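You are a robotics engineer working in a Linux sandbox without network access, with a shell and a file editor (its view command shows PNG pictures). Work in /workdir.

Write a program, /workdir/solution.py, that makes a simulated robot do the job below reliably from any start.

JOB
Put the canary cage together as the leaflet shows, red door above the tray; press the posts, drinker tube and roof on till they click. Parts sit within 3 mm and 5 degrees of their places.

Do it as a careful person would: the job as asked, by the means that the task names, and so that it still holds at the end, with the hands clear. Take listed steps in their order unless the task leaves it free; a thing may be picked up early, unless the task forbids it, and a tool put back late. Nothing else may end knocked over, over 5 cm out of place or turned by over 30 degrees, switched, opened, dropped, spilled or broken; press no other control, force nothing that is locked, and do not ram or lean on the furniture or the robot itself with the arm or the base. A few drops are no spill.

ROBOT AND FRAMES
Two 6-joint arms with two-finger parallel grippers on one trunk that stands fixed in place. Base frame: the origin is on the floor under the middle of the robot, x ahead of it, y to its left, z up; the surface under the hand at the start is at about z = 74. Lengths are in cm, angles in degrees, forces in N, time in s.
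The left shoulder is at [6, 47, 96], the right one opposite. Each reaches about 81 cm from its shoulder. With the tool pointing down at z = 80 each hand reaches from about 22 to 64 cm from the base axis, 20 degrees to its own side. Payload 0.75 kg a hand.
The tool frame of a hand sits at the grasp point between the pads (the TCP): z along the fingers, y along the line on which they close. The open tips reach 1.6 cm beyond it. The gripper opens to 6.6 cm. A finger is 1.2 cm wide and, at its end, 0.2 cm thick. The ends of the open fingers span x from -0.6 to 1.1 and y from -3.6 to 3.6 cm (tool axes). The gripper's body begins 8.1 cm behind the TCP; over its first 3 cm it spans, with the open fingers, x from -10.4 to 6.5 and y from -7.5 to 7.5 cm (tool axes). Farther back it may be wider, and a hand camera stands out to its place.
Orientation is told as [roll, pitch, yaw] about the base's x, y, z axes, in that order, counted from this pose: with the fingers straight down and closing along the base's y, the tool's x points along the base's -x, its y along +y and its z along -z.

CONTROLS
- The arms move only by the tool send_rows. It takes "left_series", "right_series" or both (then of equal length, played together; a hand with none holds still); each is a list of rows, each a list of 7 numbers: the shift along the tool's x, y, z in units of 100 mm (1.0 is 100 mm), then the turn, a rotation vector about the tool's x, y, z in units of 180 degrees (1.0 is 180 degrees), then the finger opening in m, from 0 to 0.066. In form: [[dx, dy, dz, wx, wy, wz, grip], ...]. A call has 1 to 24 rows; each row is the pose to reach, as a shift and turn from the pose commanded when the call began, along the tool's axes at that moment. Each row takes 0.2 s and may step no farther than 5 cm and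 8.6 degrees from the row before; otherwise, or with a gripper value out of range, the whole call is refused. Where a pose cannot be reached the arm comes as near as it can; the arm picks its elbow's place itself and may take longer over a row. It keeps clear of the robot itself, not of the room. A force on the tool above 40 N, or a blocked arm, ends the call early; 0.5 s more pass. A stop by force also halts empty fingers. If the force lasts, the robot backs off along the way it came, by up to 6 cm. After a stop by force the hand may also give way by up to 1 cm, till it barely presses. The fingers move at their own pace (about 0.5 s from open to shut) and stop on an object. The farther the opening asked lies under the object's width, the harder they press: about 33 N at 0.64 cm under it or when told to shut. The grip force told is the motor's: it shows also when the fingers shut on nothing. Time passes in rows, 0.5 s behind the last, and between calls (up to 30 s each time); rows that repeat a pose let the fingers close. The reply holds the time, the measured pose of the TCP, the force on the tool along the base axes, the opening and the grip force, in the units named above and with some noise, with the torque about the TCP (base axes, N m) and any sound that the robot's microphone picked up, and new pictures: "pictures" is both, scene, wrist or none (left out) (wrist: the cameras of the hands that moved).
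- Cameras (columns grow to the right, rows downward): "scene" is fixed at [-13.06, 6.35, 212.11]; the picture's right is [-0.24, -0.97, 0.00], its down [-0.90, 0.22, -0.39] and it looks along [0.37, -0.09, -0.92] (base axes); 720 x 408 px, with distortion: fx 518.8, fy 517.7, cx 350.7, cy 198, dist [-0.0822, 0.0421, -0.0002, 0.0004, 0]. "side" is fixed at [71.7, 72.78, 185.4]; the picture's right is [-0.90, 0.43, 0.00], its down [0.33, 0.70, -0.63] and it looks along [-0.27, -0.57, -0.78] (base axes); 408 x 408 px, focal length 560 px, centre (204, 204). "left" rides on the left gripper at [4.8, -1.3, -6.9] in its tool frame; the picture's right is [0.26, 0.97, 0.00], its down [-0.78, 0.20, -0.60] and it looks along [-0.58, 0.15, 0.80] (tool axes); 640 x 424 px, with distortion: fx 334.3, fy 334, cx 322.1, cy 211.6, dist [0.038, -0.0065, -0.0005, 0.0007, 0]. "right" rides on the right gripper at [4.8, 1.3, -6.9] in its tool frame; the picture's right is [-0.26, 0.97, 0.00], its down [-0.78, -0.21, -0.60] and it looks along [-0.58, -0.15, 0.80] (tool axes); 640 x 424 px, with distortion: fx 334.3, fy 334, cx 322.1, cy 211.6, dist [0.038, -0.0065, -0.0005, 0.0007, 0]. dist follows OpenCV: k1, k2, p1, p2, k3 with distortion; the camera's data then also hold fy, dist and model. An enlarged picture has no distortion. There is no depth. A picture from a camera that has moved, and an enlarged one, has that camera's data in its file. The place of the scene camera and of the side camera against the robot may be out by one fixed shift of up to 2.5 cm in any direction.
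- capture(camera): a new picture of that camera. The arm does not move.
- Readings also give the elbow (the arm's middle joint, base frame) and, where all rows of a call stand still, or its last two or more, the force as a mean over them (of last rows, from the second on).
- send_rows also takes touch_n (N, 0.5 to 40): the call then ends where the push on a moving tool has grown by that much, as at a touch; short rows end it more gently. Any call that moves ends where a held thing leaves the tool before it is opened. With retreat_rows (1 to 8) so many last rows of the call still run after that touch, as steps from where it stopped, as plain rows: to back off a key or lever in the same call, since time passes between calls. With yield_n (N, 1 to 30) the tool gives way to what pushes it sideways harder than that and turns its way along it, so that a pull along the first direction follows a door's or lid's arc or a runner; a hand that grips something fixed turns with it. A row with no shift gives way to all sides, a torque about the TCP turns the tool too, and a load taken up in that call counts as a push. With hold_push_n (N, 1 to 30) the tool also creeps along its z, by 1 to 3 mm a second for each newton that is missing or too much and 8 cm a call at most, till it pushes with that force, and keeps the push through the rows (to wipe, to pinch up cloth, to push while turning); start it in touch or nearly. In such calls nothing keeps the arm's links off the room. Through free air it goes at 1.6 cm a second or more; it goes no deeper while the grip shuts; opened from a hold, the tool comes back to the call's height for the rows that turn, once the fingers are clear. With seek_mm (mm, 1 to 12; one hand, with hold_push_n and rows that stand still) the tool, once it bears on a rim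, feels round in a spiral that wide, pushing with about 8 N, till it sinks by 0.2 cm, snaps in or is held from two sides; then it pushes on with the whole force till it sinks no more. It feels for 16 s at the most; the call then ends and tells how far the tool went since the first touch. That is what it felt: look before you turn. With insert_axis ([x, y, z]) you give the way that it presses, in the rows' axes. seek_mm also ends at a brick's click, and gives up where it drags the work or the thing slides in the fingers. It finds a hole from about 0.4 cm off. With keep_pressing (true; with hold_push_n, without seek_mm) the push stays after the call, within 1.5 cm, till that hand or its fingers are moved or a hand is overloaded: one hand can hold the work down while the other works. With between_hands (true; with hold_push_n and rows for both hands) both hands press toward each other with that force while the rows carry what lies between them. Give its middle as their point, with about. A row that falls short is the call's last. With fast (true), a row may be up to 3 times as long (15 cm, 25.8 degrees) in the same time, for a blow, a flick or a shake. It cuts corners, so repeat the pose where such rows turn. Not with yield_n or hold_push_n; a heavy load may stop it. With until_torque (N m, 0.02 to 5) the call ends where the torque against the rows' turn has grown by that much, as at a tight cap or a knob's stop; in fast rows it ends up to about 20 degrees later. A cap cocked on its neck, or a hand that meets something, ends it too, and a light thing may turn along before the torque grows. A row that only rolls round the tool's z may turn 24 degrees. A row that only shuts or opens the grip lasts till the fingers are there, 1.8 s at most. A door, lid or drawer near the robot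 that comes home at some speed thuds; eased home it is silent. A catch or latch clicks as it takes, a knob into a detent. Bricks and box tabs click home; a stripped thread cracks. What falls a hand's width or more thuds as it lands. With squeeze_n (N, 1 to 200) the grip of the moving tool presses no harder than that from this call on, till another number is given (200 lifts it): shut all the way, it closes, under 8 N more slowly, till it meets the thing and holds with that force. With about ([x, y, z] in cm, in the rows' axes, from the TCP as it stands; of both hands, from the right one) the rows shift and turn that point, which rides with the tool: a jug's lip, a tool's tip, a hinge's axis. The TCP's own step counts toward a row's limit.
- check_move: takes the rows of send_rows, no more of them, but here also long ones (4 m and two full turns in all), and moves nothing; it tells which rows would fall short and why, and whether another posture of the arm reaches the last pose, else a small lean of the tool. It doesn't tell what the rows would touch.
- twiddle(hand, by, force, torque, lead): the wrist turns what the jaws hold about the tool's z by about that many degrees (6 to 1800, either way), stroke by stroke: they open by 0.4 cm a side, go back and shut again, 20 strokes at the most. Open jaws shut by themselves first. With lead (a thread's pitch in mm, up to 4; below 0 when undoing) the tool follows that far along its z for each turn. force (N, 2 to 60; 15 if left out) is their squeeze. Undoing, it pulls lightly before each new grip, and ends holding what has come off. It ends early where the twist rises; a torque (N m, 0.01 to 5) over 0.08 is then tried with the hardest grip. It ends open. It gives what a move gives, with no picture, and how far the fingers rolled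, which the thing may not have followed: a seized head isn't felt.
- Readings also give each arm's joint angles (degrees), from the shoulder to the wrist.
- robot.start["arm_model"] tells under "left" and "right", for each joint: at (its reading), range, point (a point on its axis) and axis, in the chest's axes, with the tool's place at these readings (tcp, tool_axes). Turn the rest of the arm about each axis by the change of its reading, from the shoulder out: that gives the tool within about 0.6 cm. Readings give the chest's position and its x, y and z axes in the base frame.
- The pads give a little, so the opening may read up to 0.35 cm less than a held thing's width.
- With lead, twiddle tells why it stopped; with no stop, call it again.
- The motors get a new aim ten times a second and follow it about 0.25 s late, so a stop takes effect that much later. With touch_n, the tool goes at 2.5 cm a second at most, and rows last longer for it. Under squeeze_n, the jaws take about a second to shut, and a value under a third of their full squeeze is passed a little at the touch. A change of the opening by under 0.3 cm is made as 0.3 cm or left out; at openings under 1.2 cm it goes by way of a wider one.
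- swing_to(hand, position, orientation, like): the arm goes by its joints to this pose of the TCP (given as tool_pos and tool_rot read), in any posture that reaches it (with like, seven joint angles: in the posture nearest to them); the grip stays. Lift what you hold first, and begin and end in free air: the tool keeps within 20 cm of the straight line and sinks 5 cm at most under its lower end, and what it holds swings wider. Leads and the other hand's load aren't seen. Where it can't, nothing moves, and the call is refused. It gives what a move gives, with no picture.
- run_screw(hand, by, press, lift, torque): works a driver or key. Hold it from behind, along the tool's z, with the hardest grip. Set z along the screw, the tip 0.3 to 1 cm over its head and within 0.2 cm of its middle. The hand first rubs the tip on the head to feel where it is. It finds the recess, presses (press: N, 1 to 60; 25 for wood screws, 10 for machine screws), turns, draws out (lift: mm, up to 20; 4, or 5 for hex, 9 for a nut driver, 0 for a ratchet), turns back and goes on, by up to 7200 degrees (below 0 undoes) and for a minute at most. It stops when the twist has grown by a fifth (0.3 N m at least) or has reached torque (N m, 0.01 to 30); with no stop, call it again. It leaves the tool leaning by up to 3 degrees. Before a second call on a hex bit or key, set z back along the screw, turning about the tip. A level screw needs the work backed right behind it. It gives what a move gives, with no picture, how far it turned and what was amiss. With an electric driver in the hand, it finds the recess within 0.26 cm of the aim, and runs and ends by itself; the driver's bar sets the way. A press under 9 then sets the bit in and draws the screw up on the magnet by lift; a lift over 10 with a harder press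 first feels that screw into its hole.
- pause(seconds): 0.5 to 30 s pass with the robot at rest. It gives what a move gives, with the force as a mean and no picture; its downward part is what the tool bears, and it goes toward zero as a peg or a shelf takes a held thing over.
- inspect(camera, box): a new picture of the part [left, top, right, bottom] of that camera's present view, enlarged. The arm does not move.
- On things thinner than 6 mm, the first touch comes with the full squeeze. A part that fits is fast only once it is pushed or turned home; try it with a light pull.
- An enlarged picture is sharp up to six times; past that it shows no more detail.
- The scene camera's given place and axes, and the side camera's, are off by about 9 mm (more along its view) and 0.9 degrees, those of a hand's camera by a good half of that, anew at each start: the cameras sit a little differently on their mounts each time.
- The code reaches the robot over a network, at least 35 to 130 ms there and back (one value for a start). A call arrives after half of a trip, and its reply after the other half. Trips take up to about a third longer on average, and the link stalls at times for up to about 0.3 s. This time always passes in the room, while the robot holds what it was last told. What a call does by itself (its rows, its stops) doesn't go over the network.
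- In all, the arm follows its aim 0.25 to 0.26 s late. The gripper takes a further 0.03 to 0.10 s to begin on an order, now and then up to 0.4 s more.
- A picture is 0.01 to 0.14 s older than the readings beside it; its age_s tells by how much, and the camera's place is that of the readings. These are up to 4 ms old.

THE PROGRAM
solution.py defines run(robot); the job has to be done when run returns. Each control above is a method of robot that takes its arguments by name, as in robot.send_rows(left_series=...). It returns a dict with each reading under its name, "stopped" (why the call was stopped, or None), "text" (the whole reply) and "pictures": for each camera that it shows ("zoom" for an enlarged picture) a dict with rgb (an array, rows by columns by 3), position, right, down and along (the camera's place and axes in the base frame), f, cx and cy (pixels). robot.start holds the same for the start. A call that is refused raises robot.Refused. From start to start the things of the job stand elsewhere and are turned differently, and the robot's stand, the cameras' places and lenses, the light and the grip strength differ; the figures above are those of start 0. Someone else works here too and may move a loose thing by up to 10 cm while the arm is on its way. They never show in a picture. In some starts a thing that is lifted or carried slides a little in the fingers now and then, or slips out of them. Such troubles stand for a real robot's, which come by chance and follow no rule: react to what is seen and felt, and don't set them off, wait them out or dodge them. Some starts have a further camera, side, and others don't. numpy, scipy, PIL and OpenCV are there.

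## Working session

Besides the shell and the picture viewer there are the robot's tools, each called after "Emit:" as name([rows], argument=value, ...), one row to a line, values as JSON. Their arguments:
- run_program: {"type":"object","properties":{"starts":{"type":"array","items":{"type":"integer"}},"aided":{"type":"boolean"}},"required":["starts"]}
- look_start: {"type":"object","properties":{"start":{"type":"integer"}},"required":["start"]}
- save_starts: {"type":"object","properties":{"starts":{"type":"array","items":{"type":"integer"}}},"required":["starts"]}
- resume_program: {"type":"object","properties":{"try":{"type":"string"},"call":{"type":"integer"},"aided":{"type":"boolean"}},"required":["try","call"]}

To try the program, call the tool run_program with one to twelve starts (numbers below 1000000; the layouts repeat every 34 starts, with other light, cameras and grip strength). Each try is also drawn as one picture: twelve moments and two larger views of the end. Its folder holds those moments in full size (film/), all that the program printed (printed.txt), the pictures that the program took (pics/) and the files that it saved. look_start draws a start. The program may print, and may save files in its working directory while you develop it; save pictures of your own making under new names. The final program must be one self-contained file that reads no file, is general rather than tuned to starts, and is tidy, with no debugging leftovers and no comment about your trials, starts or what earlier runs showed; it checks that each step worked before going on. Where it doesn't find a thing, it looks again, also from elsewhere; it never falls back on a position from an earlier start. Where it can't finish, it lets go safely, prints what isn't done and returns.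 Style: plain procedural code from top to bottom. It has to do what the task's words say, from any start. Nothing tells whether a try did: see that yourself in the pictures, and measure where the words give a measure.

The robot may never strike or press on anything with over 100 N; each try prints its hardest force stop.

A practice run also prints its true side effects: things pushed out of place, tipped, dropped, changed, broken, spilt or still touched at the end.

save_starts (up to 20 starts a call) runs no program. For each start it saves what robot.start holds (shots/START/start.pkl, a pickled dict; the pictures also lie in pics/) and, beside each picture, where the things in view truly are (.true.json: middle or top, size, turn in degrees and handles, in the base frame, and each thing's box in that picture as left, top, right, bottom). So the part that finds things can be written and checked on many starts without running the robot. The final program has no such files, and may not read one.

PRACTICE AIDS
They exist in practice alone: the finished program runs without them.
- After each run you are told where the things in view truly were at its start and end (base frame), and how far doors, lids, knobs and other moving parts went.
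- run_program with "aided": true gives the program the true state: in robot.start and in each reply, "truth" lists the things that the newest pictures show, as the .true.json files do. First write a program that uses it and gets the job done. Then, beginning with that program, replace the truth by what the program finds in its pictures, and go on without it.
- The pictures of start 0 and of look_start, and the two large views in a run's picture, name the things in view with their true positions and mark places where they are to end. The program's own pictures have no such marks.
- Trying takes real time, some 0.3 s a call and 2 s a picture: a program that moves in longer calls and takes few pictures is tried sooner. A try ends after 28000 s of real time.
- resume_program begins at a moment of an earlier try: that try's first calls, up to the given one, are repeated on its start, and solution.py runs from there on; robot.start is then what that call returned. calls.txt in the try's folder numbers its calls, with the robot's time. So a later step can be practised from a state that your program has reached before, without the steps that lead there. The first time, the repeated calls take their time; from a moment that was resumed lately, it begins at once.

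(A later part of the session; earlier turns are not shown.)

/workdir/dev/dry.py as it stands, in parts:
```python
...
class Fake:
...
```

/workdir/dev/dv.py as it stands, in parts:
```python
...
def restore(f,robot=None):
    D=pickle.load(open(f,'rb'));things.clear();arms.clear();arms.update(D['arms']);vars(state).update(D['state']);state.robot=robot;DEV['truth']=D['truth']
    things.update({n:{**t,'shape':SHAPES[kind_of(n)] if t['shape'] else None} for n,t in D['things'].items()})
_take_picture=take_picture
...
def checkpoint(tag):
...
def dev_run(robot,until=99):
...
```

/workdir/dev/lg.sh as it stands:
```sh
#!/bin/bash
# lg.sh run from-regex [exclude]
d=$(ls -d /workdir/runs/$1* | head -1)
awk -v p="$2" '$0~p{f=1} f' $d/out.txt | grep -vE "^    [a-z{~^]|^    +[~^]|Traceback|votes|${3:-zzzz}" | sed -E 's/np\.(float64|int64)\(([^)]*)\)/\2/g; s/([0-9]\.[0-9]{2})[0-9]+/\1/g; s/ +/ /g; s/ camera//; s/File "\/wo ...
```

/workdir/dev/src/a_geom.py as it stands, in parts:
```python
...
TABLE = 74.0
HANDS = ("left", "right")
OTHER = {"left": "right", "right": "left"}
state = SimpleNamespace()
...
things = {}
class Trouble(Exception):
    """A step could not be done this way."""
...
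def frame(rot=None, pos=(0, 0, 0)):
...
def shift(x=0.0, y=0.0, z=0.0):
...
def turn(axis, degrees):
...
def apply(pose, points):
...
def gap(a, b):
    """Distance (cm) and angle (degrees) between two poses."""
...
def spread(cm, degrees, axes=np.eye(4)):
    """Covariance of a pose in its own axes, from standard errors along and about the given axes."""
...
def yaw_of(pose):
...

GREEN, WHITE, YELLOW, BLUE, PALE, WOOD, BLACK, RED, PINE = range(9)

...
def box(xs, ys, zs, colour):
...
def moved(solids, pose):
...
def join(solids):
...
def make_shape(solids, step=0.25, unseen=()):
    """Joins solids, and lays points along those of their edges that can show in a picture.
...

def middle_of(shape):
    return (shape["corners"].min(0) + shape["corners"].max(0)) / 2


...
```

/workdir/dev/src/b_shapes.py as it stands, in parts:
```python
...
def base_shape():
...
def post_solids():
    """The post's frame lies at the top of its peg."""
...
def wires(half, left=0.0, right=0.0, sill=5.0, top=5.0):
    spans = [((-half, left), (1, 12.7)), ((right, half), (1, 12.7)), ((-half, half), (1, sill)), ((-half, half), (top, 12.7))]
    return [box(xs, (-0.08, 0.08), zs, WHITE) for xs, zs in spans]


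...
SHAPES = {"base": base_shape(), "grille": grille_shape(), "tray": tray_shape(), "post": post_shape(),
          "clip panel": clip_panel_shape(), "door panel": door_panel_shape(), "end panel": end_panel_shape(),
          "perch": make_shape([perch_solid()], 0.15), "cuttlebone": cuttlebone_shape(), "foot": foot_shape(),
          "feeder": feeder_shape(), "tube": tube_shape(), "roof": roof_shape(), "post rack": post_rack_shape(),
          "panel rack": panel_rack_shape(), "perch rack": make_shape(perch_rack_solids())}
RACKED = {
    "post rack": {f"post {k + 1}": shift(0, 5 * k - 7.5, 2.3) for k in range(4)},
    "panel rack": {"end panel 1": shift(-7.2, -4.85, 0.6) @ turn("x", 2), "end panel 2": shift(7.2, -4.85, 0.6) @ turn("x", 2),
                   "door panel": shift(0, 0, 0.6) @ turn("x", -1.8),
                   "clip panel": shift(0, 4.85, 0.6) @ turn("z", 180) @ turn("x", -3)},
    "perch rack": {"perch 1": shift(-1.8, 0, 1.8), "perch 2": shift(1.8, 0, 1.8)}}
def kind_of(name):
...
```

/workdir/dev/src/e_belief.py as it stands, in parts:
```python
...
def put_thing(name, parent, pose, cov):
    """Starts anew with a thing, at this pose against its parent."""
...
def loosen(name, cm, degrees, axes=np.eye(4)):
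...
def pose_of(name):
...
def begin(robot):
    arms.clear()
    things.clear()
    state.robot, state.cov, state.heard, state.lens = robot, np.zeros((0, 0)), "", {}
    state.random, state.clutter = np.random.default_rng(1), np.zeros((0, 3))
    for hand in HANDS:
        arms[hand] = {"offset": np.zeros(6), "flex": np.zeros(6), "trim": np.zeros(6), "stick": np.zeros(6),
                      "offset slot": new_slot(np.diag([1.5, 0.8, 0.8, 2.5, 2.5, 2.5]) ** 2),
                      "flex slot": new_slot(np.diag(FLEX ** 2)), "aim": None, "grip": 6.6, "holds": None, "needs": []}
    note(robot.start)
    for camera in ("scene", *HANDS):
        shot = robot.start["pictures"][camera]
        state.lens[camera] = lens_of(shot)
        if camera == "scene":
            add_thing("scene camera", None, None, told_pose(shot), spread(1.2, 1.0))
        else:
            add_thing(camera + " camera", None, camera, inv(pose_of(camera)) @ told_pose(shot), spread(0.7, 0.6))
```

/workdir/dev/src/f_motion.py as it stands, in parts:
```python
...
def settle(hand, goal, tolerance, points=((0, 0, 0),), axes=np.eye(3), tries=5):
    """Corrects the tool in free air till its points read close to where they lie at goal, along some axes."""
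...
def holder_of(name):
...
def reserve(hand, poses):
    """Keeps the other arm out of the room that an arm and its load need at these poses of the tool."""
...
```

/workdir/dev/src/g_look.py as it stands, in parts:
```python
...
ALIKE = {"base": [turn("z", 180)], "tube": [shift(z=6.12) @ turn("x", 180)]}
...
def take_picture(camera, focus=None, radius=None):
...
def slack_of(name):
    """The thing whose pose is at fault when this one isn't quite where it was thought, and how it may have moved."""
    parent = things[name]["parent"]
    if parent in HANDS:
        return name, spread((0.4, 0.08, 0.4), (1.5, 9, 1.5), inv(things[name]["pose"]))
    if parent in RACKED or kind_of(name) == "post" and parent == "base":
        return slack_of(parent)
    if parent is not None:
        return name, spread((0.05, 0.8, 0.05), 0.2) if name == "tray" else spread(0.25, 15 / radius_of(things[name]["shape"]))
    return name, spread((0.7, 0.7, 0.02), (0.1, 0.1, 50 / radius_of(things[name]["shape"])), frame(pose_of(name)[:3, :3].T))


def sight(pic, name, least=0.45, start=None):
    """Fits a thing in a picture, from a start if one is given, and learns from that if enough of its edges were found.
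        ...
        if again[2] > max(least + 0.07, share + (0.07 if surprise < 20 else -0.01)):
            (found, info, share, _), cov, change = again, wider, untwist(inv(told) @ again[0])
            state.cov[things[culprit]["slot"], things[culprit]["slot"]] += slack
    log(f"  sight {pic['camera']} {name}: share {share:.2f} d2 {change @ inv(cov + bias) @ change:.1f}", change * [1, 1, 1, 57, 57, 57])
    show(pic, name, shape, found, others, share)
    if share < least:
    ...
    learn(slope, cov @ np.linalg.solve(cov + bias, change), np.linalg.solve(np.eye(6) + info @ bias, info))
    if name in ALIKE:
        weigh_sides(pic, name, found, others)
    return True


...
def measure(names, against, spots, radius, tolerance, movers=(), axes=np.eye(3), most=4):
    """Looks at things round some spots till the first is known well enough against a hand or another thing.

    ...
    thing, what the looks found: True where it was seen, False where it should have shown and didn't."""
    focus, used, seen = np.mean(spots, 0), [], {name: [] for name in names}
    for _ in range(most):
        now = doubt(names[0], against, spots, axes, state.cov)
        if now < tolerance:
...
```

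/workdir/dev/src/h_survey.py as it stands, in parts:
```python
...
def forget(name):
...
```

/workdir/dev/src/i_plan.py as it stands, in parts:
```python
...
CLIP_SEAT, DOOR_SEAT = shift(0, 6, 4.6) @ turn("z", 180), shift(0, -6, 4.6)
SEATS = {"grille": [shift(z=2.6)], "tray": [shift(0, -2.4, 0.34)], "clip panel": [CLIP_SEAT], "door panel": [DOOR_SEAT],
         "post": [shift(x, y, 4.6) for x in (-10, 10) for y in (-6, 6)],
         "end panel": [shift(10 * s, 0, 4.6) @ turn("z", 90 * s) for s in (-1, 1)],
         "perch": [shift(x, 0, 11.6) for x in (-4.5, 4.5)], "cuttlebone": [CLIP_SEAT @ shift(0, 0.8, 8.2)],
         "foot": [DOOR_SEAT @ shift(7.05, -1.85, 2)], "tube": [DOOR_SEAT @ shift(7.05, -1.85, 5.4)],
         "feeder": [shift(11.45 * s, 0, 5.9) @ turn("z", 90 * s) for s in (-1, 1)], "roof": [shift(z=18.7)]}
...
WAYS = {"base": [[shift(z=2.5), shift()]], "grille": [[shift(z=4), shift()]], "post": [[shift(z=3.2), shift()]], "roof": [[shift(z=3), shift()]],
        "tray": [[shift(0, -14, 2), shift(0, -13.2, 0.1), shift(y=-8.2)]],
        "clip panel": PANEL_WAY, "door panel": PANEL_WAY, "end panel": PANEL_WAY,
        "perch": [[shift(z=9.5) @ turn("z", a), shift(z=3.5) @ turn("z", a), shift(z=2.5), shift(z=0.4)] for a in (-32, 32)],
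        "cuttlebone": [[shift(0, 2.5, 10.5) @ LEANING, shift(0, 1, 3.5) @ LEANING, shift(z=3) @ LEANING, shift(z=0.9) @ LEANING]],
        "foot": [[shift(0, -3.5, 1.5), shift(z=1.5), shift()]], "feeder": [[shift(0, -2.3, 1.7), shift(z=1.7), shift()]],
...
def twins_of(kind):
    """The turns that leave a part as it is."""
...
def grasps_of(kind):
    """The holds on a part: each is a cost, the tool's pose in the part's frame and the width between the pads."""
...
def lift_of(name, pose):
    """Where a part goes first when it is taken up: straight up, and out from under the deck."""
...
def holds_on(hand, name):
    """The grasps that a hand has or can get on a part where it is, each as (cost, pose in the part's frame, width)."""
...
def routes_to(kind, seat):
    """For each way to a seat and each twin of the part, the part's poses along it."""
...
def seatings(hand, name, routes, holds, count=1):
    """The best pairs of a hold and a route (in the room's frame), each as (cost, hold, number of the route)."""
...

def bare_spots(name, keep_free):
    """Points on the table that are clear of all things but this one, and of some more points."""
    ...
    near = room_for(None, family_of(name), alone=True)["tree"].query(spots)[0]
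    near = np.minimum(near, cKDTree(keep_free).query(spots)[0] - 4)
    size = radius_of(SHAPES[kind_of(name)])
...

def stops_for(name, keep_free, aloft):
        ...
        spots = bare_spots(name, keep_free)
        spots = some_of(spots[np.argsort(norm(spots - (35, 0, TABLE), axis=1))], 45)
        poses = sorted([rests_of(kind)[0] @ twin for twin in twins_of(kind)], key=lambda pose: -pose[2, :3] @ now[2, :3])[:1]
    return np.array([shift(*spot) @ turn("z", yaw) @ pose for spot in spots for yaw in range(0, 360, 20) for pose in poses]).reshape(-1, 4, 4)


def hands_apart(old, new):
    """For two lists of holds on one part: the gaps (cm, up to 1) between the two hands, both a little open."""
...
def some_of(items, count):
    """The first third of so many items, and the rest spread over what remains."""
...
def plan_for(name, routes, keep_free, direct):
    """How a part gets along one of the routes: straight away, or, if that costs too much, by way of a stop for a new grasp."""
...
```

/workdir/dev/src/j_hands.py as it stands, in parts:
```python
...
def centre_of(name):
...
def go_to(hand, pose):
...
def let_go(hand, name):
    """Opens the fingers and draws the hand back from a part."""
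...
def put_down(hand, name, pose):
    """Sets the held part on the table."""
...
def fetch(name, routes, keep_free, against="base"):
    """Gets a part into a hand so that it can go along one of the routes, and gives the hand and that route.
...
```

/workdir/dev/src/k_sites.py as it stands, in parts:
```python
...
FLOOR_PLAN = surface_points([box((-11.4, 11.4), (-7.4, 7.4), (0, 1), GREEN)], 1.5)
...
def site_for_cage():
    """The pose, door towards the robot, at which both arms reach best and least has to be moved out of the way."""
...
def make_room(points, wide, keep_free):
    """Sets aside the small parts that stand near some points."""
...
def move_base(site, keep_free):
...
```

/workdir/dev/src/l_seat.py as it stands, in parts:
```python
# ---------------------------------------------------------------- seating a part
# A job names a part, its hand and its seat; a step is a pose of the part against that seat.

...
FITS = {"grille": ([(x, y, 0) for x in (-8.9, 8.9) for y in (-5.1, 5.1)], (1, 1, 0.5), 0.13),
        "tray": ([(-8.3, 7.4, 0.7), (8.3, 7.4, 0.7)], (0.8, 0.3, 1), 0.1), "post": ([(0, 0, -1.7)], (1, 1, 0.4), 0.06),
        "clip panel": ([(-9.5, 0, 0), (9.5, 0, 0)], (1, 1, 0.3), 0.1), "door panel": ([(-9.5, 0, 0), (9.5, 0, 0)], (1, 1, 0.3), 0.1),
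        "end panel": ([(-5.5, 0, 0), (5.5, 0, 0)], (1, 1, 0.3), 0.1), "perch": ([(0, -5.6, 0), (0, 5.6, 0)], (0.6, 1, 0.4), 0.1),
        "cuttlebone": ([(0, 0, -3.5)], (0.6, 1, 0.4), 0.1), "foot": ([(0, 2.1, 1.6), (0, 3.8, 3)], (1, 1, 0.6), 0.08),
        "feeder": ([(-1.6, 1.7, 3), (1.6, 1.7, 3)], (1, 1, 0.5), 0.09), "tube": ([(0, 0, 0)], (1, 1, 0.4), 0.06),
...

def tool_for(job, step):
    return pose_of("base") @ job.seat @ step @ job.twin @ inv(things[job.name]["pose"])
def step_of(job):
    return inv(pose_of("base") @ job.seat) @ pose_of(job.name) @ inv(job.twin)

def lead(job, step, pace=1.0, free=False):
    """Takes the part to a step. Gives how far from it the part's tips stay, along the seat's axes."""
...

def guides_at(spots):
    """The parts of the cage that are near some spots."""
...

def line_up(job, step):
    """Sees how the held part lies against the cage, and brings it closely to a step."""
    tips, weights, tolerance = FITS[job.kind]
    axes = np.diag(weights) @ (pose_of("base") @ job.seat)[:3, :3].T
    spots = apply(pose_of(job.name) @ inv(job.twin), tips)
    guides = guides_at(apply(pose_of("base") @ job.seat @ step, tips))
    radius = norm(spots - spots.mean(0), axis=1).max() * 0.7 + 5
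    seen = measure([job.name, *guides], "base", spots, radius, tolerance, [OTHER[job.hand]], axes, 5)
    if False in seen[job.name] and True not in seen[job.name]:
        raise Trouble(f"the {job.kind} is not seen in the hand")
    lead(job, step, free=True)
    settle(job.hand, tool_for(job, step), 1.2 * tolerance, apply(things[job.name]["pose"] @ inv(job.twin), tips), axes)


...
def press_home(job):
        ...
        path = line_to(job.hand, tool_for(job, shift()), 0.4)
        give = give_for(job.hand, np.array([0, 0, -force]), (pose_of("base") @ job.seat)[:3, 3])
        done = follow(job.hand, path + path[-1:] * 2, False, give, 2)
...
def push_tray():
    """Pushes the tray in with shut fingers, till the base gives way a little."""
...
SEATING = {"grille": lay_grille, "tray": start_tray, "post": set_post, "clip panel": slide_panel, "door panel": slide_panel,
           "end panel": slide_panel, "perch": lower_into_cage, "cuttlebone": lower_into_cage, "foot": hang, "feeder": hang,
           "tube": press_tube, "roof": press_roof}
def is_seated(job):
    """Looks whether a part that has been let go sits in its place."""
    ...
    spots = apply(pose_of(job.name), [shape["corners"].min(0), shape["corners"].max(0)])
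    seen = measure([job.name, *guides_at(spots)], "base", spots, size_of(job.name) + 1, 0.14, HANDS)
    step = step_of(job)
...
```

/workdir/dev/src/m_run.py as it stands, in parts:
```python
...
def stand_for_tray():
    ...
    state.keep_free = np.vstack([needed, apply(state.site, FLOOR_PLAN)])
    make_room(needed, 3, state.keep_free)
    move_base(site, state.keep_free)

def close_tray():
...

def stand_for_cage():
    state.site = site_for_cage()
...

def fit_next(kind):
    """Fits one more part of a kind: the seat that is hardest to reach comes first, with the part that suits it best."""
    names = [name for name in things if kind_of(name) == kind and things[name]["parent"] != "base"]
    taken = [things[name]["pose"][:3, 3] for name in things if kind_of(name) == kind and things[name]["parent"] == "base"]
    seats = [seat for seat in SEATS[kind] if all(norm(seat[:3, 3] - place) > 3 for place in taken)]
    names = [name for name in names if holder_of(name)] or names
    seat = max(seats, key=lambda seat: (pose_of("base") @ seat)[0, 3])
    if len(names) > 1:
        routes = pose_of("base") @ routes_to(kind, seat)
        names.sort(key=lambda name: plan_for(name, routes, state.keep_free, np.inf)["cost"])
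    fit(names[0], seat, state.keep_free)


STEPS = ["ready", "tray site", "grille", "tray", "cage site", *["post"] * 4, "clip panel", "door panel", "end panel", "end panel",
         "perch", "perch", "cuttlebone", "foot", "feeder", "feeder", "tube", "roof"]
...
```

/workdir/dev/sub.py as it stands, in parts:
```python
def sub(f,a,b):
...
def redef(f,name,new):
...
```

Emit:
resume_program(try="022_start3", call=355, aided=true)

```text
start 3: the program ran to its end; ended at 793 s after 25 calls; force stops 0; side effects: none; picture: runs/023_start3/film.png
truly, at the start (base frame, cm): cage base middle [40.8, -7.1, 76.3], turned 83.0 degrees; dirt tray middle [25.0, 21.1, 75.0], turned -92.0 degrees; floor grille middle [22.9, -21.9, 75.1], turned -84.0 degrees; door panel middle [52.4, 24.6, 81.5], turned -66.0 degrees; clip panel middle [55.2, 25.9, 81.5], turned 114.0 degrees; end panel middle [44.2, 28.8, 81.5], turned -66.0 degrees; end panel middle [50.1, 15.7, 81.5], turned -66.0 degrees; perch middle [32.0, -31.8, 75.8], turned 2.0 degrees; perch middle [35.6, -31.7, 75.8], turned 2.0 degrees; cuttlebone middle [42.6, -51.2, 77.5], turned -85.0 degrees; seed feeder middle [24.4, -39.4, 76.0], turned 25.0 degrees; seed feeder middle [25.0, -56.2, 76.0], turned -96.0 degrees; drinker foot middle [24.3, -2.8, 76.1], turned -14.0 degrees; corner post middle [56.3, 1.1, 83.0], turned -96.0 degrees; corner post middle [55.8, -3.9, 83.0], turned -96.0 degrees; corner post middle [55.3, -8.9, 83.0], turned -96.0 degrees
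truly, at the end (base frame, cm): cage base middle [34.1, -2.2, 76.3], turned -90.0 degrees; dirt tray middle [31.6, -2.2, 75.4], turned -90.0 degrees; floor grille middle [34.2, -2.2, 77.7], turned 90.0 degrees; door panel middle [28.6, -2.2, 85.5], turned -90.0 degrees; clip panel middle [39.3, -2.2, 85.5], turned 90.0 degrees; end panel middle [34.1, 7.7, 85.5], turned -180.0 degrees; end panel middle [34.1, -12.2, 85.5], turned 179.0 degrees; perch middle [34.2, 2.4, 85.6], turned -90.0 degrees; perch middle [35.4, -31.7, 75.8], turned 2.0 degrees; cuttlebone middle [42.6, -51.2, 77.5], turned -85.0 degrees; seed feeder middle [24.4, -39.4, 76.0], turned 25.0 degrees; seed feeder middle [25.0, -56.2, 76.0], turned -96.0 degrees; drinker foot middle [33.7, 36.2, 76.1], turned -40.0 degrees; corner post middle [28.1, -12.2, 85.3], turned 179.0 degrees; corner post middle [28.2, 7.8, 85.3], turned 180.0 degrees; corner post middle [40.1, -12.3, 85.3], turned -179.0 degrees
done 13
```

```bash
cd /workdir/dev; ./lg.sh 023 "STEP 13" "settle|votes" | cut -c1-190 | tail -60
```

```text
 725.3 STEP 13 perch
 725.3 plan perch 1 {'cost': 0.47, 'hand': 'right', 'hold': 0.5, 'route': 3}
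 741.0 sight right perch 1: share 0.80 d2 0.3 [-0.04 0.01 0.07 -0.03 0.05 0.08]
 742.4 measure perch 1 doubt 0.13 {'perch 1': []}
 745.0 grip right perch 1 width 1.06 of 1.20 off [-0. -0.05 0.01 0.14 -0.08 -0.19]
 746.2 sight right perch 1: share 0.82 d2 1.3 [-0.07 -0. 0.03 -0.29 0.15 -0.17]
 746.2 plan perch 1 {'cost': 0.02, 'hand': 'right', 'hold': 0.0, 'route': 3}
 746.2 == checkpoint held perch 1 cpu 15
 755.2 wider base: share 0.40 -> 0.42 d2 2
 755.2 sight right base: share 0.40 d2 1.6 [ 0.22 0.3 0.01 0.33 -0.26 0.16]
 755.2 wider base: share 0.22 -> 0.42 d2 5
 755.2 sight scene base: share 0.22 d2 4.8 [-0.02 -0.28 0.59 -0. -0.01 0.21]
 755.2 wider clip panel: share 0.26 -> 0.00 d2 1
 755.2 sight scene clip panel: share 0.26 d2 1.2 [ 0.12 -0. 0.04 -0.01 -0.03 0.15]
 755.2 sight scene door panel: share 0.60 d2 0.7 [-0.05 -0. -0.05 0.06 0. -0.04]
 755.2 sight scene post 3: share 0.74 d2 2.3 [-0.01 -0.05 -0.04 0.05 -0.04 0.19]
 755.2 sight scene perch 1: share 0.83 d2 3.8 [-0.05 -0.54 0.07 -0.28 0.21 0.25]
 755.2 sight left clip panel: share 0.61 d2 5.6 [ 0.06 0.08 -0.03 0.11 0.2 -0.04]
 755.2 sight left door panel: share 0.69 d2 1.9 [ 0.04 0.03 -0.05 0.03 -0.13 0.04]
 755.2 sight left post 3: share 0.81 d2 3.5 [ 0.03 0.01 -0.07 0.02 0.01 0.09]
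 755.2 sight left perch 1: share 0.78 d2 0.7 [-0.04 0.02 0.02 0.82 0.15 -0.04]
 755.2 measure perch 1 doubt 0.09 {'perch 1': [True, True], 'post 3': [True, True], 'door panel': [True, True], 'clip panel': [False, True], 'base': [False, None]}
 761.8 lead [0. 0. 9.5] miss [-0.3 -0.07 -0.02] force [ 4.4 11.8 1.2] width 1.06 ERR [-0.1 0.04 0.07]
 764.6 lead [0. 0. 3.5] miss [0.08 0. 0.33] force [0.5 0.6 1.9] width 1.06 ERR [-0.03 0.02 0.01]
 764.6 wider base: share 0.38 -> 0.35 d2 1
 764.6 sight right base: share 0.38 d2 1.3 [-0.12 0.1 -0.03 0.12 0.24 0.04]
 764.6 sight right clip panel: share 0.65 d2 2.1 [ 0.05 -0.06 0.03 -0.33 0.22 0.29]
 764.6 wider door panel: share 0.40 -> 0.40 d2 2
 764.6 sight right door panel: share 0.40 d2 2.3 [-0.02 0.09 -0.14 0.12 -0.01 -0.01]
 764.6 sight right perch 1: share 0.83 d2 1.6 [ 0. 0. -0.08 -0.03 -0.05 0.23]
 775.1 sight left base: share 0.64 d2 0.1 [-0. -0.03 -0.04 0.01 0.06 -0.08]
 775.1 sight left clip panel: share 0.70 d2 3.2 [-0.04 -0.05 -0.08 0.07 0.16 0.18]
 775.1 sight left door panel: share 0.62 d2 0.2 [-0.02 -0.01 0. 0.04 0.01 -0.01]
 775.1 sight left perch 1: share 0.69 d2 0.8 [ 0.05 -0.02 0.01 0.01 -0.04 0.07]
 775.1 measure perch 1 doubt 0.07 {'perch 1': [True, True], 'door panel': [False, True], 'clip panel': [True, True], 'base': [False, True]}
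 779.4 lead [0. 0. 2.5] miss [0.03 0.23 0.13] force [-4.3 -5.8 0.4] width 1.06 ERR [0.02 0.05 0.01]
 781.7 lead [0. 0. 0.4] miss [-0.06 0.18 0.18] force [-0.4 0.1 2.7] width 1.06 ERR [ 0.04 0.1 -0.04]
 784.3 sight right base: share 0.54 d2 2.5 [-0.28 -0.18 0.22 0.02 0.28 0.31]
 784.3 sight right perch 1: share 0.85 d2 2.9 [ 0.2 0.1 -0.36 0.72 -0.69 0.04]
 784.3 wider clip panel: share 0.41 -> 0.72 d2 19
 784.3 sight right clip panel: share 0.72 d2 7.6 [-0.36 -0.24 -0.56 0.53 0.52 -0.25]
 784.3 sight right perch 1: share 0.87 d2 0.3 [-0.01 0.02 -0.06 0.4 -0.16 -0.02]
 784.3 sight left base: share 0.52 d2 4.4 [ 0.15 0.04 0.09 0.03 -0.02 -0.26]
 784.3 sight left perch 1: share 0.89 d2 3.6 [-0.03 0.16 0.03 -1.04 0.68 0.1 ]
 784.3 sight left clip panel: share 0.71 d2 3.0 [ 0.01 0.04 0.06 0.22 -0.16 0.11]
 784.3 sight left door panel: share 0.63 d2 0.6 [-0.01 -0.01 0.01 0.02 -0.01 0.1 ]
 784.3 sight left perch 1: share 0.89 d2 0.2 [-0.01 0.01 0.02 -0.03 0.05 -0. ]
 784.3 measure perch 1 doubt 0.09 {'perch 1': [True, True, True, True], 'door panel': [None, True], 'clip panel': [True, True], 'base': [True, True]}
 784.3 seated? perch 1 [True, True, True, True] [ 0.24 0.31 -0.39 0.07 0.34 0.18] ERR [ 0.34 0.25 -0.41]
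 dv.py", line 129, in dev_run
 m_run.py", line 67, in do_step
 m_run.py", line 67, in <lambda>
 m_run.py", line 59, in fit_next
 l_seat.py", line 188, in fit
dv.Trouble: the perch is not in its place
```

View /workdir/runs/023_start3/film.png

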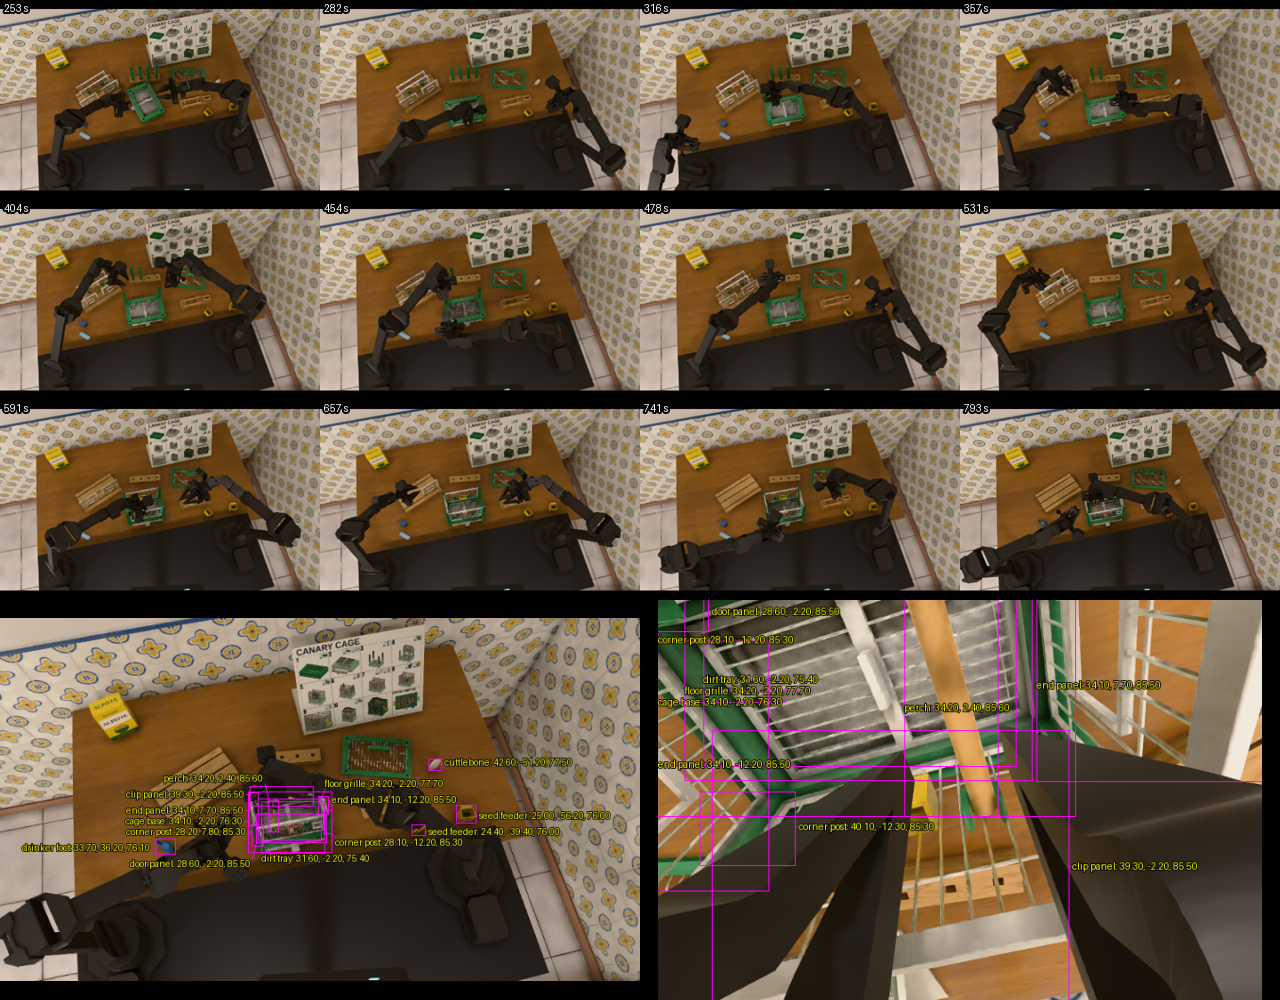

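```bash
cd /workdir/dev; cat ovs.py; python ovs.py 023 "." 3 0.62 784-785
```

```text
"ovs.py run pattern [cols] [scale]: overlays of the sights whose log line matches"
import sys,re,glob,cv2,numpy as np
ims=[]
for run in sys.argv[1].split(','):
    d=glob.glob(f'/workdir/runs/{run}*')[0];L=[l for l in open(d+'/out.txt') if ' sight ' in l]
    for k,l in enumerate(L):
        t=float(l.split()[0]);lo,hi=(map(float,sys.argv[5].split('-')) if len(sys.argv)>5 else (0,1e9))
        if re.search(sys.argv[2],l) and lo<=t<=hi:
            im=cv2.imread(f'{d}/ov/{k+1:03d}.jpg');im=cv2.copyMakeBorder(im,0,424-im.shape[0],0,0,0);w=im.shape[1];im=np.hstack([im[:,w//2-270:w//2+270]]);cv2.putText(im,' '.join(l.split()[:7]).replace('sight','').replace('camera','').replace('share',''),(3,16),0,.6,(0,0,255),2);ims.append(im)
cols=int(sys.argv[3]) if len(sys.argv)>3 else 3;sc=float(sys.argv[4]) if len(sys.argv)>4 else 1
ims=ims[:12];print(len(ims))
while len(ims)%cols: ims.append(0*ims[0])
o=np.vstack([np.hstack(ims[r:r+cols]) for r in range(0,len(ims),cols)]);cv2.imwrite('/workdir/dev/o.png',cv2.resize(o,None,fx=sc,fy=sc,interpolation=cv2.INTER_AREA))
9
```

View /workdir/dev/o.png

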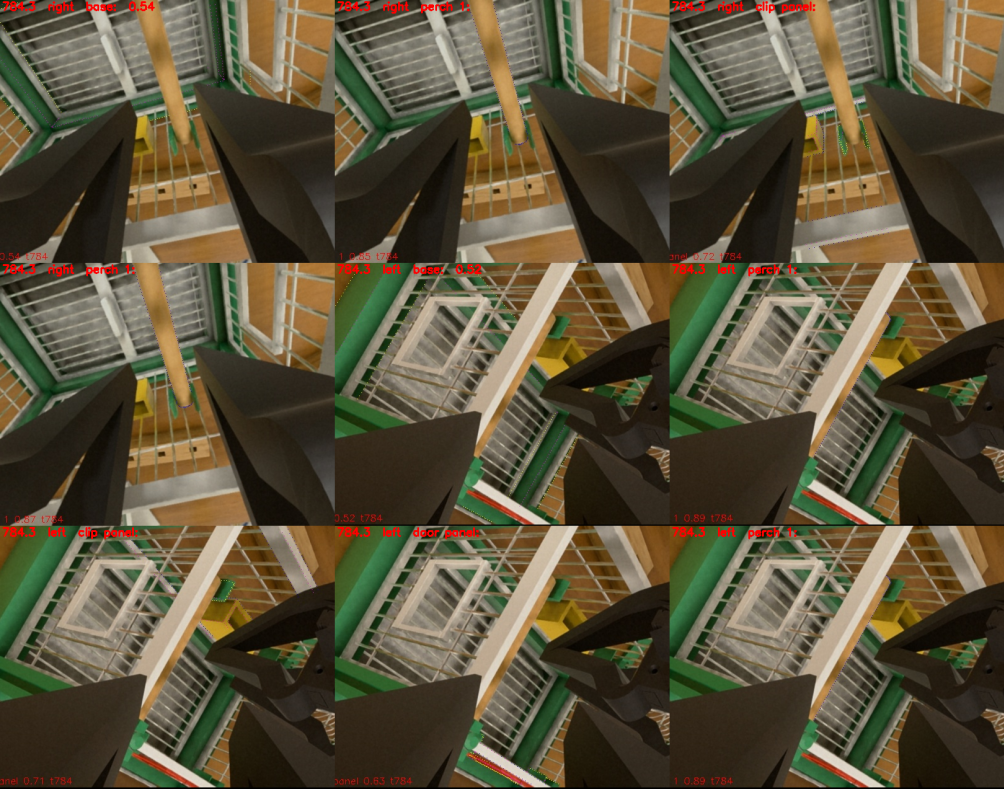

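```bash
cd /workdir/dev; cat > t.py <<'E'
from dry import *
restore('dry/0_f.pkl');state.robot=Fake()
for n in things:
    if things[n]['shape'] and things[n]['parent'] is None: print(n,pose_of(n)[:3,3],round(yaw_of(pose_of(n))))
name='feeder 1'
G=grasps_of('feeder');print(len(G))
for seat in SEATS['feeder']:
    routes=pose_of('base')@routes_to('feeder',seat);print('seat',(pose_of('base')@seat)[:3,3])
    for h in HANDS:
        S=seatings(h,name,routes,G,90);print(h,len(S))
        for c,hold,r in S[:40:3]: print('   %.1f'%c,hold[1][:3,3],'z',hold[1][:3,2],'y',hold[1][:3,1],hold[2])
for n in('feeder 1','feeder 2'):
    H=holds_on('right',n);print(n,len(H),sorted({h[2] for h in H}))
    print(bare_spots(n,state.keep_free)[:,:2].tolist())
seat=SEATS['feeder'][0];routes=pose_of('base')@routes_to('feeder',seat)
S=[s[1] for s in seatings('left',name,routes,G,90)]
A=hands_apart(H,S);print(np.sort(A.ravel())[::-1][:30])
A=hands_apart(G,G);print(np.sort(A.ravel())[::-1][:3000:100])
E
python t.py
```

```text
base [34. -2. 74.] -90
roof [ 50.66 -37.77  74.  ] 88
post rack [54.74 -3.03 74.  ] -172
panel rack [42.6  25.31 74.  ] -91
feeder 1 [ 40.3 -56.2  74. ] -137
feeder 2 [ 31.6 -53.   74. ] 52
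perch rack [ 35.7  -29.05  74.  ] 5
tube [ 46.99 -55.47  75.39] 80
136
seat [34.    9.45 79.9 ]
left 27
   0.8 [-0.   -0.72  2.85] z [ 0.    0.5  -0.87] y [-1.  0.  0.] 4.4
   0.9 [-0.   -0.72  3.85] z [ 0.    0.5  -0.87] y [-1.  0.  0.] 4.4
   0.9 [-0.   -1.14  3.53] z [ 0.    0.71 -0.71] y [1. 0. 0.] 4.4
   1.0 [-0.   -0.42  2.33] z [ 0.    0.5  -0.87] y [-1.  0.  0.] 4.4
   1.8 [-0.   -0.72  2.11] z [ 0.    0.71 -0.71] y [1. 0. 0.] 4.4
   2.1 [-0.   -1.23  3.38] z [ 0.    0.97 -0.26] y [-1.  0.  0.] 4.4
   2.4 [-0.   -0.98  3.7 ] z [ 0.    0.5  -0.87] y [1. 0. 0.] 4.4
   3.4 [-0.   -0.65  2.22] z [ 0.    0.97 -0.26] y [-1.  0.  0.] 4.4
   4.9 [-0.   -0.49  2.91] z [ 0.    0.26 -0.97] y [-1.  0.  0.] 4.4
right 0
seat [ 34.   -13.45  79.9 ]
left 0
right 29
   0.8 [-0.   -0.72  2.85] z [ 0.    0.5  -0.87] y [-1.  0.  0.] 4.4
   0.9 [-0.   -0.72  3.85] z [ 0.    0.5  -0.87] y [-1.  0.  0.] 4.4
   0.9 [-0.   -0.93  3.74] z [ 0.    0.71 -0.71] y [-1.  0.  0.] 4.4
   1.0 [-0.   -1.1   3.58] z [ 0.    0.87 -0.5 ] y [-1.  0.  0.] 4.4
   1.9 [-0.   -0.51  2.32] z [ 0.    0.71 -0.71] y [-1.  0.  0.] 4.4
   2.1 [-0.   -0.73  2.02] z [ 0.    0.87 -0.5 ] y [1. 0. 0.] 4.4
   2.4 [-0.   -0.98  3.7 ] z [ 0.    0.5  -0.87] y [1. 0. 0.] 4.4
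   3.0 [-0.   -0.73  3.02] z [ 0.    0.87 -0.5 ] y [1. 0. 0.] 4.4
   4.7 [-0.   -0.65  3.22] z [ 0.    0.97 -0.26] y [-1.  0.  0.] 4.4
   6.1 [-2.07 -0.49  4.21] z [ 0.    0.26 -0.97] y [-1.  0.  0.] 0.25
feeder 1 83 [np.float64(0.25), np.float64(4.4)]
[[22.0, -55.999999999999545], [22.0, -51.99999999999949], [22.0, -47.99999999999943], [22.0, -43.999999999999375], [22.0, -39.99999999999932], [22.0, -35.99999999999926], [22.0, -31.999999999999204], [22.0, -27.999999999999147], [22.0, -23.99999999999909], [22.0, 20.000000000001535], [22.0, 24.00000000000159], [22.0, 28.00000000000165], [22.0, 32.000000000001705], [22.0, 36.00000000000176], [22.0, 40.00000000000182], [26.0, -47.99999999999943], [26.0, -43.999999999999375], [26.0, -39.99999999999932], [26.0, -35.99999999999926], [26.0, -31.999999999999204], [26.0, -27.999999999999147], [26.0, -23.99999999999909], [26.0, 20.000000000001535], [26.0, 24.00000000000159], [26.0, 28.00000000000165], [26.0, 32.000000000001705], [26.0, 36.00000000000176], [26.0, 40.00000000000182], [50.0, -19.999999999999034]]
feeder 2 62 [np.float64(0.25), np.float64(4.4)]
[[22.0, -55.999999999999545], [22.0, -51.99999999999949], [22.0, -47.99999999999943], [22.0, -43.999999999999375], [22.0, -39.99999999999932], [22.0, -35.99999999999926], [22.0, -31.999999999999204], [22.0, -27.999999999999147], [22.0, -23.99999999999909], [22.0, 20.000000000001535], [22.0, 24.00000000000159], [22.0, 28.00000000000165], [22.0, 32.000000000001705], [22.0, 36.00000000000176], [22.0, 40.00000000000182], [26.0, -55.999999999999545], [26.0, -51.99999999999949], [26.0, -47.99999999999943], [26.0, -43.999999999999375], [26.0, -39.99999999999932], [26.0, -35.99999999999926], [26.0, -31.999999999999204], [26.0, -27.999999999999147], [26.0, -23.99999999999909], [26.0, 20.000000000001535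], [26.0, 24.00000000000159], [26.0, 28.00000000000165], [26.0, 32.000000000001705], [26.0, 36.00000000000176], [26.0, 40.00000000000182], [30.0, -55.999999999999545], [30.0, -51.99999999999949], [30.0, -47.99999999999943], [34.0, -47.99999999999943], [50.0, -19.999999999999034]]
[ 0.01  0.01 -0.01 -0.01 -0.1  -0.1  -0.1  -0.1  -0.13 -0.13 -0.17 -0.17 -0.19 -0.19 -0.2  -0.2  -0.2  -0.2  -0.2  -0.2  -0.2  -0.2  -0.2  -0.2  -0.2  -0.2  -0.2  -0.2
 -0.2  -0.2 ]
[ 1.    1.    1.    0.91  0.76  0.53  0.42  0.19 -0.1  -0.17 -0.18 -0.18 -0.18 -0.2  -0.2  -0.2  -0.2  -0.2  -0.2  -0.2  -0.2  -0.2  -0.2  -0.21 -0.22 -0.23 -0.24 -0.25
 -0.26 -0.27]
```

```bash
cd /workdir/dev; cat sub.py; grep -h votes ../runs/017_start0/out.txt | head -12; grep -h "votes base" ../runs/022*/out.txt | tail -1; grep -h "votes tube" ../runs/02*/out.txt | head; cat dall.sh
```

```text
def sub(f,a,b):
    f='/workdir/dev/src/'+f if not f.startswith('/') else f
    s=open(f).read(); assert a in s,(f,a[:60]); open(f,'w').write(s.replace(a,b,1))
def redef(f,name,new):
    "replaces a top-level function"
    import re
    f='/workdir/dev/src/'+f;s=open(f).read();m=re.search(r'^def '+name+r'\(.*?(?=\n\n\n|\Z)',s,re.S|re.M);assert m,name
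    s=s[:m.start()]+new.strip('\n')+s[m.end():];open(f,'w').write(s.rstrip('\n')+'\n')
  13.9    votes base [163.77   0.  ]
  13.9    votes tube [23.33  0.  ]
  52.5    votes base [596.24   0.  ]
  57.9    votes base [629.7   0. ]
  60.0    votes base [729.8   0. ]
  67.5    votes base [1237.88    0.  ]
  73.0    votes base [1385.96    0.  ]
  75.7    votes base [1590.08    0.  ]
 699.4    votes base [1818.86    0.  ]
 120.4    votes tube [208.36   0.  ]
 125.7    votes tube [319.54   0.  ]
 135.9    votes tube [493.67   0.  ]
#!/bin/bash
# dall.sh a,b,c d,e,f : two dry runs side by side
python dry.py $1 > dry_a.txt 2>&1 & python dry.py $2 > dry_b.txt 2>&1; wait; cat dry_a.txt dry_b.txt | sort -n
```

```bash
cd /workdir/dev; cat > e.py <<'E'
from sub import *
sub('a_geom.py','GREEN, WHITE, YELLOW, BLUE, PALE, WOOD, BLACK, RED, PINE = range(9)','GREEN, WHITE, YELLOW, BLUE, PALE, WOOD, BLACK, RED, PINE, WIRE = range(10)')
sub('a_geom.py','def middle_of(shape):','''def combine(shape, part, pose):
    """A shape with a part fixed to it at a pose. From now on the part's wires hide what lies behind them."""
    whole = join(shape["solids"] + moved(part["solids"] + part["unseen"], pose))
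    for keys, carry in ((("point", "cloud", "fine"), pose), (("along", "na", "nb"), frame(pose[:3, :3]))):
        whole.update({key: np.vstack([shape[key], apply(carry, part[key])]) for key in keys})
    whole.update({key: np.r_[shape[key], part[key]] for key in ("colour", "length", "hollow")})
    return {**whole, "whole": whole, "unseen": []}


def middle_of(shape):''')
sub('b_shapes.py','return [box(xs, (-0.08, 0.08), zs, WHITE) for xs, zs in spans]','return [box(xs, (-0.08, 0.08), zs, WIRE) for xs, zs in spans]')
sub('g_look.py','    if name in ALIKE:\n','    if name in ALIKE and np.ptp(things[name]["votes"]) < 1000:\n')
sub('g_look.py','if parent in RACKED or kind_of(name) == "post" and parent == "base":','if parent in RACKED:')
redef('h_survey.py','look_of','''
def filled(rack):
    parts = [moved(post_solids() if rack == "post rack" else SHAPES[kind_of(name)]["solids"], pose)
             for name, pose in RACKED[rack].items()]
    unseen = [moved(SHAPES[kind_of(name)]["unseen"], pose) for name, pose in RACKED[rack].items()]
    return make_shape(SHAPES[rack]["solids"] + sum(parts, []), 0.5, sum(unseen, []))


def look_of(kind):
    """The shape by which a thing is first found: a rack with its parts in it."""
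    return filled(kind) if kind in RACKED else SHAPES[kind]
''')
sub('i_plan.py','''"foot": [DOOR_SEAT @ shift(7.05, -1.85, 2)], "tube": [DOOR_SEAT @ shift(7.05, -1.85, 5.4)],''','''"foot": [DOOR_SEAT @ shift(7.05, -1.85, 2)], "tube": [shift(z=3.4)],''')
sub('i_plan.py','''        spots = some_of(spots[np.argsort(norm(spots - (35, 0, TABLE), axis=1))], 45)
''','''        spots = some_of(spots[np.argsort(norm(spots - (35, 0, TABLE), axis=1))], 45)
        if kind == "feeder" and set(state.seated) == {"grille", "tray"}:
            spots += list(apply(pose_of("grille"), [(x, 0, 0.3) for x in (-4.5, 4.5)]))
''')
sub('e_belief.py','''    state.random, state.clutter = np.random.default_rng(1), np.zeros((0, 3))
''','''    state.random, state.clutter, state.seated = np.random.default_rng(1), np.zeros((0, 3)), {}
    SHAPES["base"] = base_shape()
''')
sub('l_seat.py','''# A job names a part, its hand and its seat; a step is a pose of the part against that seat.''','''# A job names a part, its hand, and its seat on a host (the base, or the foot); a step is a pose against that seat.''')
redef('l_seat.py','tool_for','''
def seat_of(job):
    return pose_of(job.host) @ job.seat


def tool_for(job, step):
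    return seat_of(job) @ step @ job.twin @ inv(things[job.name]["pose"])
''')
sub('l_seat.py','return inv(pose_of("base") @ job.seat) @ pose_of(job.name)','return inv(seat_of(job)) @ pose_of(job.name)')
s=open('src/l_seat.py').read();a=s.index('def guides_at');b=s.index('def line_up');open('src/l_seat.py','w').write(s[:a]+s[b:])
redef('l_seat.py','line_up','''
def line_up(job, step):
    """Sees how the held part lies against its host, and brings it closely to a step."""
    tips, weights, tolerance = FITS[job.kind]
    axes = np.diag(weights) @ seat_of(job)[:3, :3].T
    spots = apply(pose_of(job.name) @ inv(job.twin), tips)
    radius = norm(spots - spots.mean(0), axis=1).max() * 0.7 + 5
    seen = measure(dict.fromkeys((job.name, job.host, "base")), job.host, spots, radius, tolerance, [OTHER[job.hand]], axes, 5)
    if False in seen[job.name] and True not in seen[job.name]:
        raise Trouble(f"the {job.kind} is not seen in the hand")
    lead(job, step, free=True)
    settle(job.hand, tool_for(job, step), 1.2 * tolerance, apply(things[job.name]["pose"] @ inv(job.twin), tips), axes)
''')
sub('g_look.py','''    focus, used, seen = np.mean(spots, 0), [], {name: [] for name in names}
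''','''    focus, used, seen = np.mean(spots, 0), [], {name: [] for name in names}
    names = list(seen)
''')
sub('l_seat.py','measure(dict.fromkeys((job.name, job.host, "base")), ','measure([job.name, job.host, "base"], ')
sub('l_seat.py','np.array([0, 0, -force]), (pose_of("base") @ job.seat)[:3, 3])','np.array([0, 0, -force]), seat_of(job)[:3, 3])')
sub('l_seat.py','measure([job.name, *guides_at(spots)], "base", spots,','measure([job.name, job.host, "base"], job.host, spots,')
redef('l_seat.py','fit','''
def fit(name, seat):
    kind = kind_of(name)
    host = "foot" if kind == "tube" else "base"
    hand, route = fetch(name, routes_to(kind, seat), host)
    twin = inv(seat @ WAYS[kind][0][-1]) @ route[-1]
    job = SimpleNamespace(name=name, kind=kind, hand=hand, host=host, seat=seat, twin=twin, way=inv(seat) @ route @ inv(twin))
    checkpoint("held " + name)
    reserve(hand, [tool_for(job, step) for step in job.way])
    go_to(hand, tool_for(job, job.way[0]))
    loosen("base", (0.05, 0.05, 0), (0, 0, 0.2))
    sight(take_picture(hand), "base")
    SEATING[kind](job)
    loosen("base", (0.15, 0.15, 0), (0, 0, 0.6))
    put_thing(name, host, route[-1] if kind == "tray" else seat @ twin, spread(0.25, 2, shift(*middle_of(SHAPES[kind]))))
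    let_go(hand, name)
    if kind == "tray":
        push_tray()
    if not is_seated(job):
        raise Trouble(f"the {kind} is not in its place")
    state.seated[name] = seat @ twin
    if kind == "post" or "panel" in kind:
        things["base"]["shape"] = SHAPES["base"] = combine(SHAPES["base"], SHAPES[kind], seat @ twin)
        forget(name)
''')
# keep_free lives in state
import re
for f in ('i_plan.py','j_hands.py','k_sites.py'):
    s=open('src/'+f).read()
    s=s.replace('cKDTree(keep_free)','cKDTree(state.keep_free)').replace(', keep_free','')
    open('src/'+f,'w').write(s)
s=open('src/m_run.py').read()
s=s.replace('make_room(needed, 3, state.keep_free)','make_room(needed, 3)').replace('move_base(site, state.keep_free)','move_base(site)')
open('src/m_run.py','w').write(s)
redef('m_run.py','stand_for_cage','''
def bring_over(name, hand):
    """Puts a part down on an arm's own side, with its front towards that arm."""
    spots = bare_spots(name)
    spots = spots[np.argsort(norm(spots - (30, 0.65 * SHOULDER[hand][1], TABLE), axis=1))[:5]]
    poses = [shift(*spot) @ turn("z", np.degrees(np.arctan2(*(spot - SHOULDER[hand])[1::-1])) - 90) for spot in spots]
    hand, route = fetch(name, np.array([[lift_of(name, pose), pose] for pose in poses]), None)
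    put_down(hand, name, route[-1])


def stand_for_cage():
    """Moves the base to its site. While it is still low, each arm gets a feeder within its reach."""
    site = site_for_cage()
    state.keep_free = apply(site, FLOOR_PLAN)
    state.keep_free = np.vstack([state.keep_free, apply(pose_of("base"), FLOOR_PLAN)])
    make_room(apply(site, FLOOR_PLAN), 7)
    move_base(site)
    state.keep_free = apply(pose_of("base"), FLOOR_PLAN)
    for hand in HANDS:
        name = min(("feeder 1", "feeder 2"), key=lambda name: norm(centre_of(name) - SHOULDER[hand]))
        if norm(centre_of(name) - SHOULDER[hand]) > 55:
            bring_over(name, hand)
    close_tray()
''')
redef('m_run.py','fit_next','''
def fit_next(kind):
    """Fits one more part of a kind: the farthest free seat comes first, with the part that suits it best."""
    names = [name for name in things if kind_of(name) == kind and name not in state.seated]
    taken = [pose[:3, 3] for name, pose in state.seated.items() if kind_of(name) == kind]
    seats = [seat for seat in SEATS[kind] if all(norm(seat[:3, 3] - place) > 3 for place in taken)]
    names = [name for name in names if holder_of(name)] or names
    seat = max(seats, key=lambda seat: (pose_of("base") @ seat)[0, 3])
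    if len(names) > 1:
        routes = pose_of("base") @ routes_to(kind, seat)
        names.sort(key=lambda name: (plan_for(name, routes, np.inf)["cost"], norm(centre_of(name) - routes[0, -1, :3, 3])))
    fit(names[0], seat)
''')
sub('/workdir/dev/dv.py','''    things.update({n:{**t,'shape':SHAPES''','''    SHAPES['base']=base_shape()
    if 'seated' not in D['state']:
        state.seated={n:t['pose'] for n,t in D['things'].items() if t['parent']=='base'}
        for n,p in state.seated.items():
            k=kind_of(n)
            if k=='post' or 'panel' in k: state.seated[n]=min([s@w for s in SEATS[k] for w in twins_of(k)],key=lambda q:sum(gap(p,q)));D['things'][n]['shape']=False
    for n,p in state.seated.items():
        if kind_of(n)=='post' or 'panel' in n: SHAPES['base']=combine(SHAPES['base'],SHAPES[kind_of(n)],p)
    things.update({n:{**t,'shape':SHAPES''')
E
python e.py; grep -n "keep_free" src/*.py; grep -n "lru_cache" -A1 src/h_survey.py
```

```text
src/i_plan.py:200:    near = np.minimum(near, cKDTree(state.keep_free).query(spots)[0] - 4)
src/m_run.py:16:    state.keep_free = apply(state.site, FLOOR_PLAN)
src/m_run.py:23:    state.keep_free = np.vstack([needed, apply(state.site, FLOOR_PLAN)])
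src/m_run.py:53:    state.keep_free = apply(site, FLOOR_PLAN)
src/m_run.py:54:    state.keep_free = np.vstack([state.keep_free, apply(pose_of("base"), FLOOR_PLAN)])
src/m_run.py:57:    state.keep_free = apply(pose_of("base"), FLOOR_PLAN)
20:@lru_cache(maxsize=None)
21-def rests_of(kind):
--
27:@lru_cache(maxsize=None)
28-def filled(rack):
```

```bash
cd /workdir/dev; python - <<'E'
from sub import *
sub('m_run.py','''    state.keep_free = apply(site, FLOOR_PLAN)
    state.keep_free = np.vstack([state.keep_free, apply(pose_of("base"), FLOOR_PLAN)])
''','''    state.keep_free = np.vstack([apply(pose, FLOOR_PLAN) for pose in (site, pose_of("base"))])
''')
E
cat > ../solution.py <<'E'
import sys
sys.path.insert(0, '/workdir/dev')
from dv import *
SEATS["feeder"].pop(0);STEPS.remove("feeder")
def run(robot):
    dev_run(robot, 99)
E
(./dall.sh 0,1,2,3,4,5 6,7,8,9,10,11 > dall.txt 2>&1 &) ; sleep 5; echo
```

```text
(no output)
```

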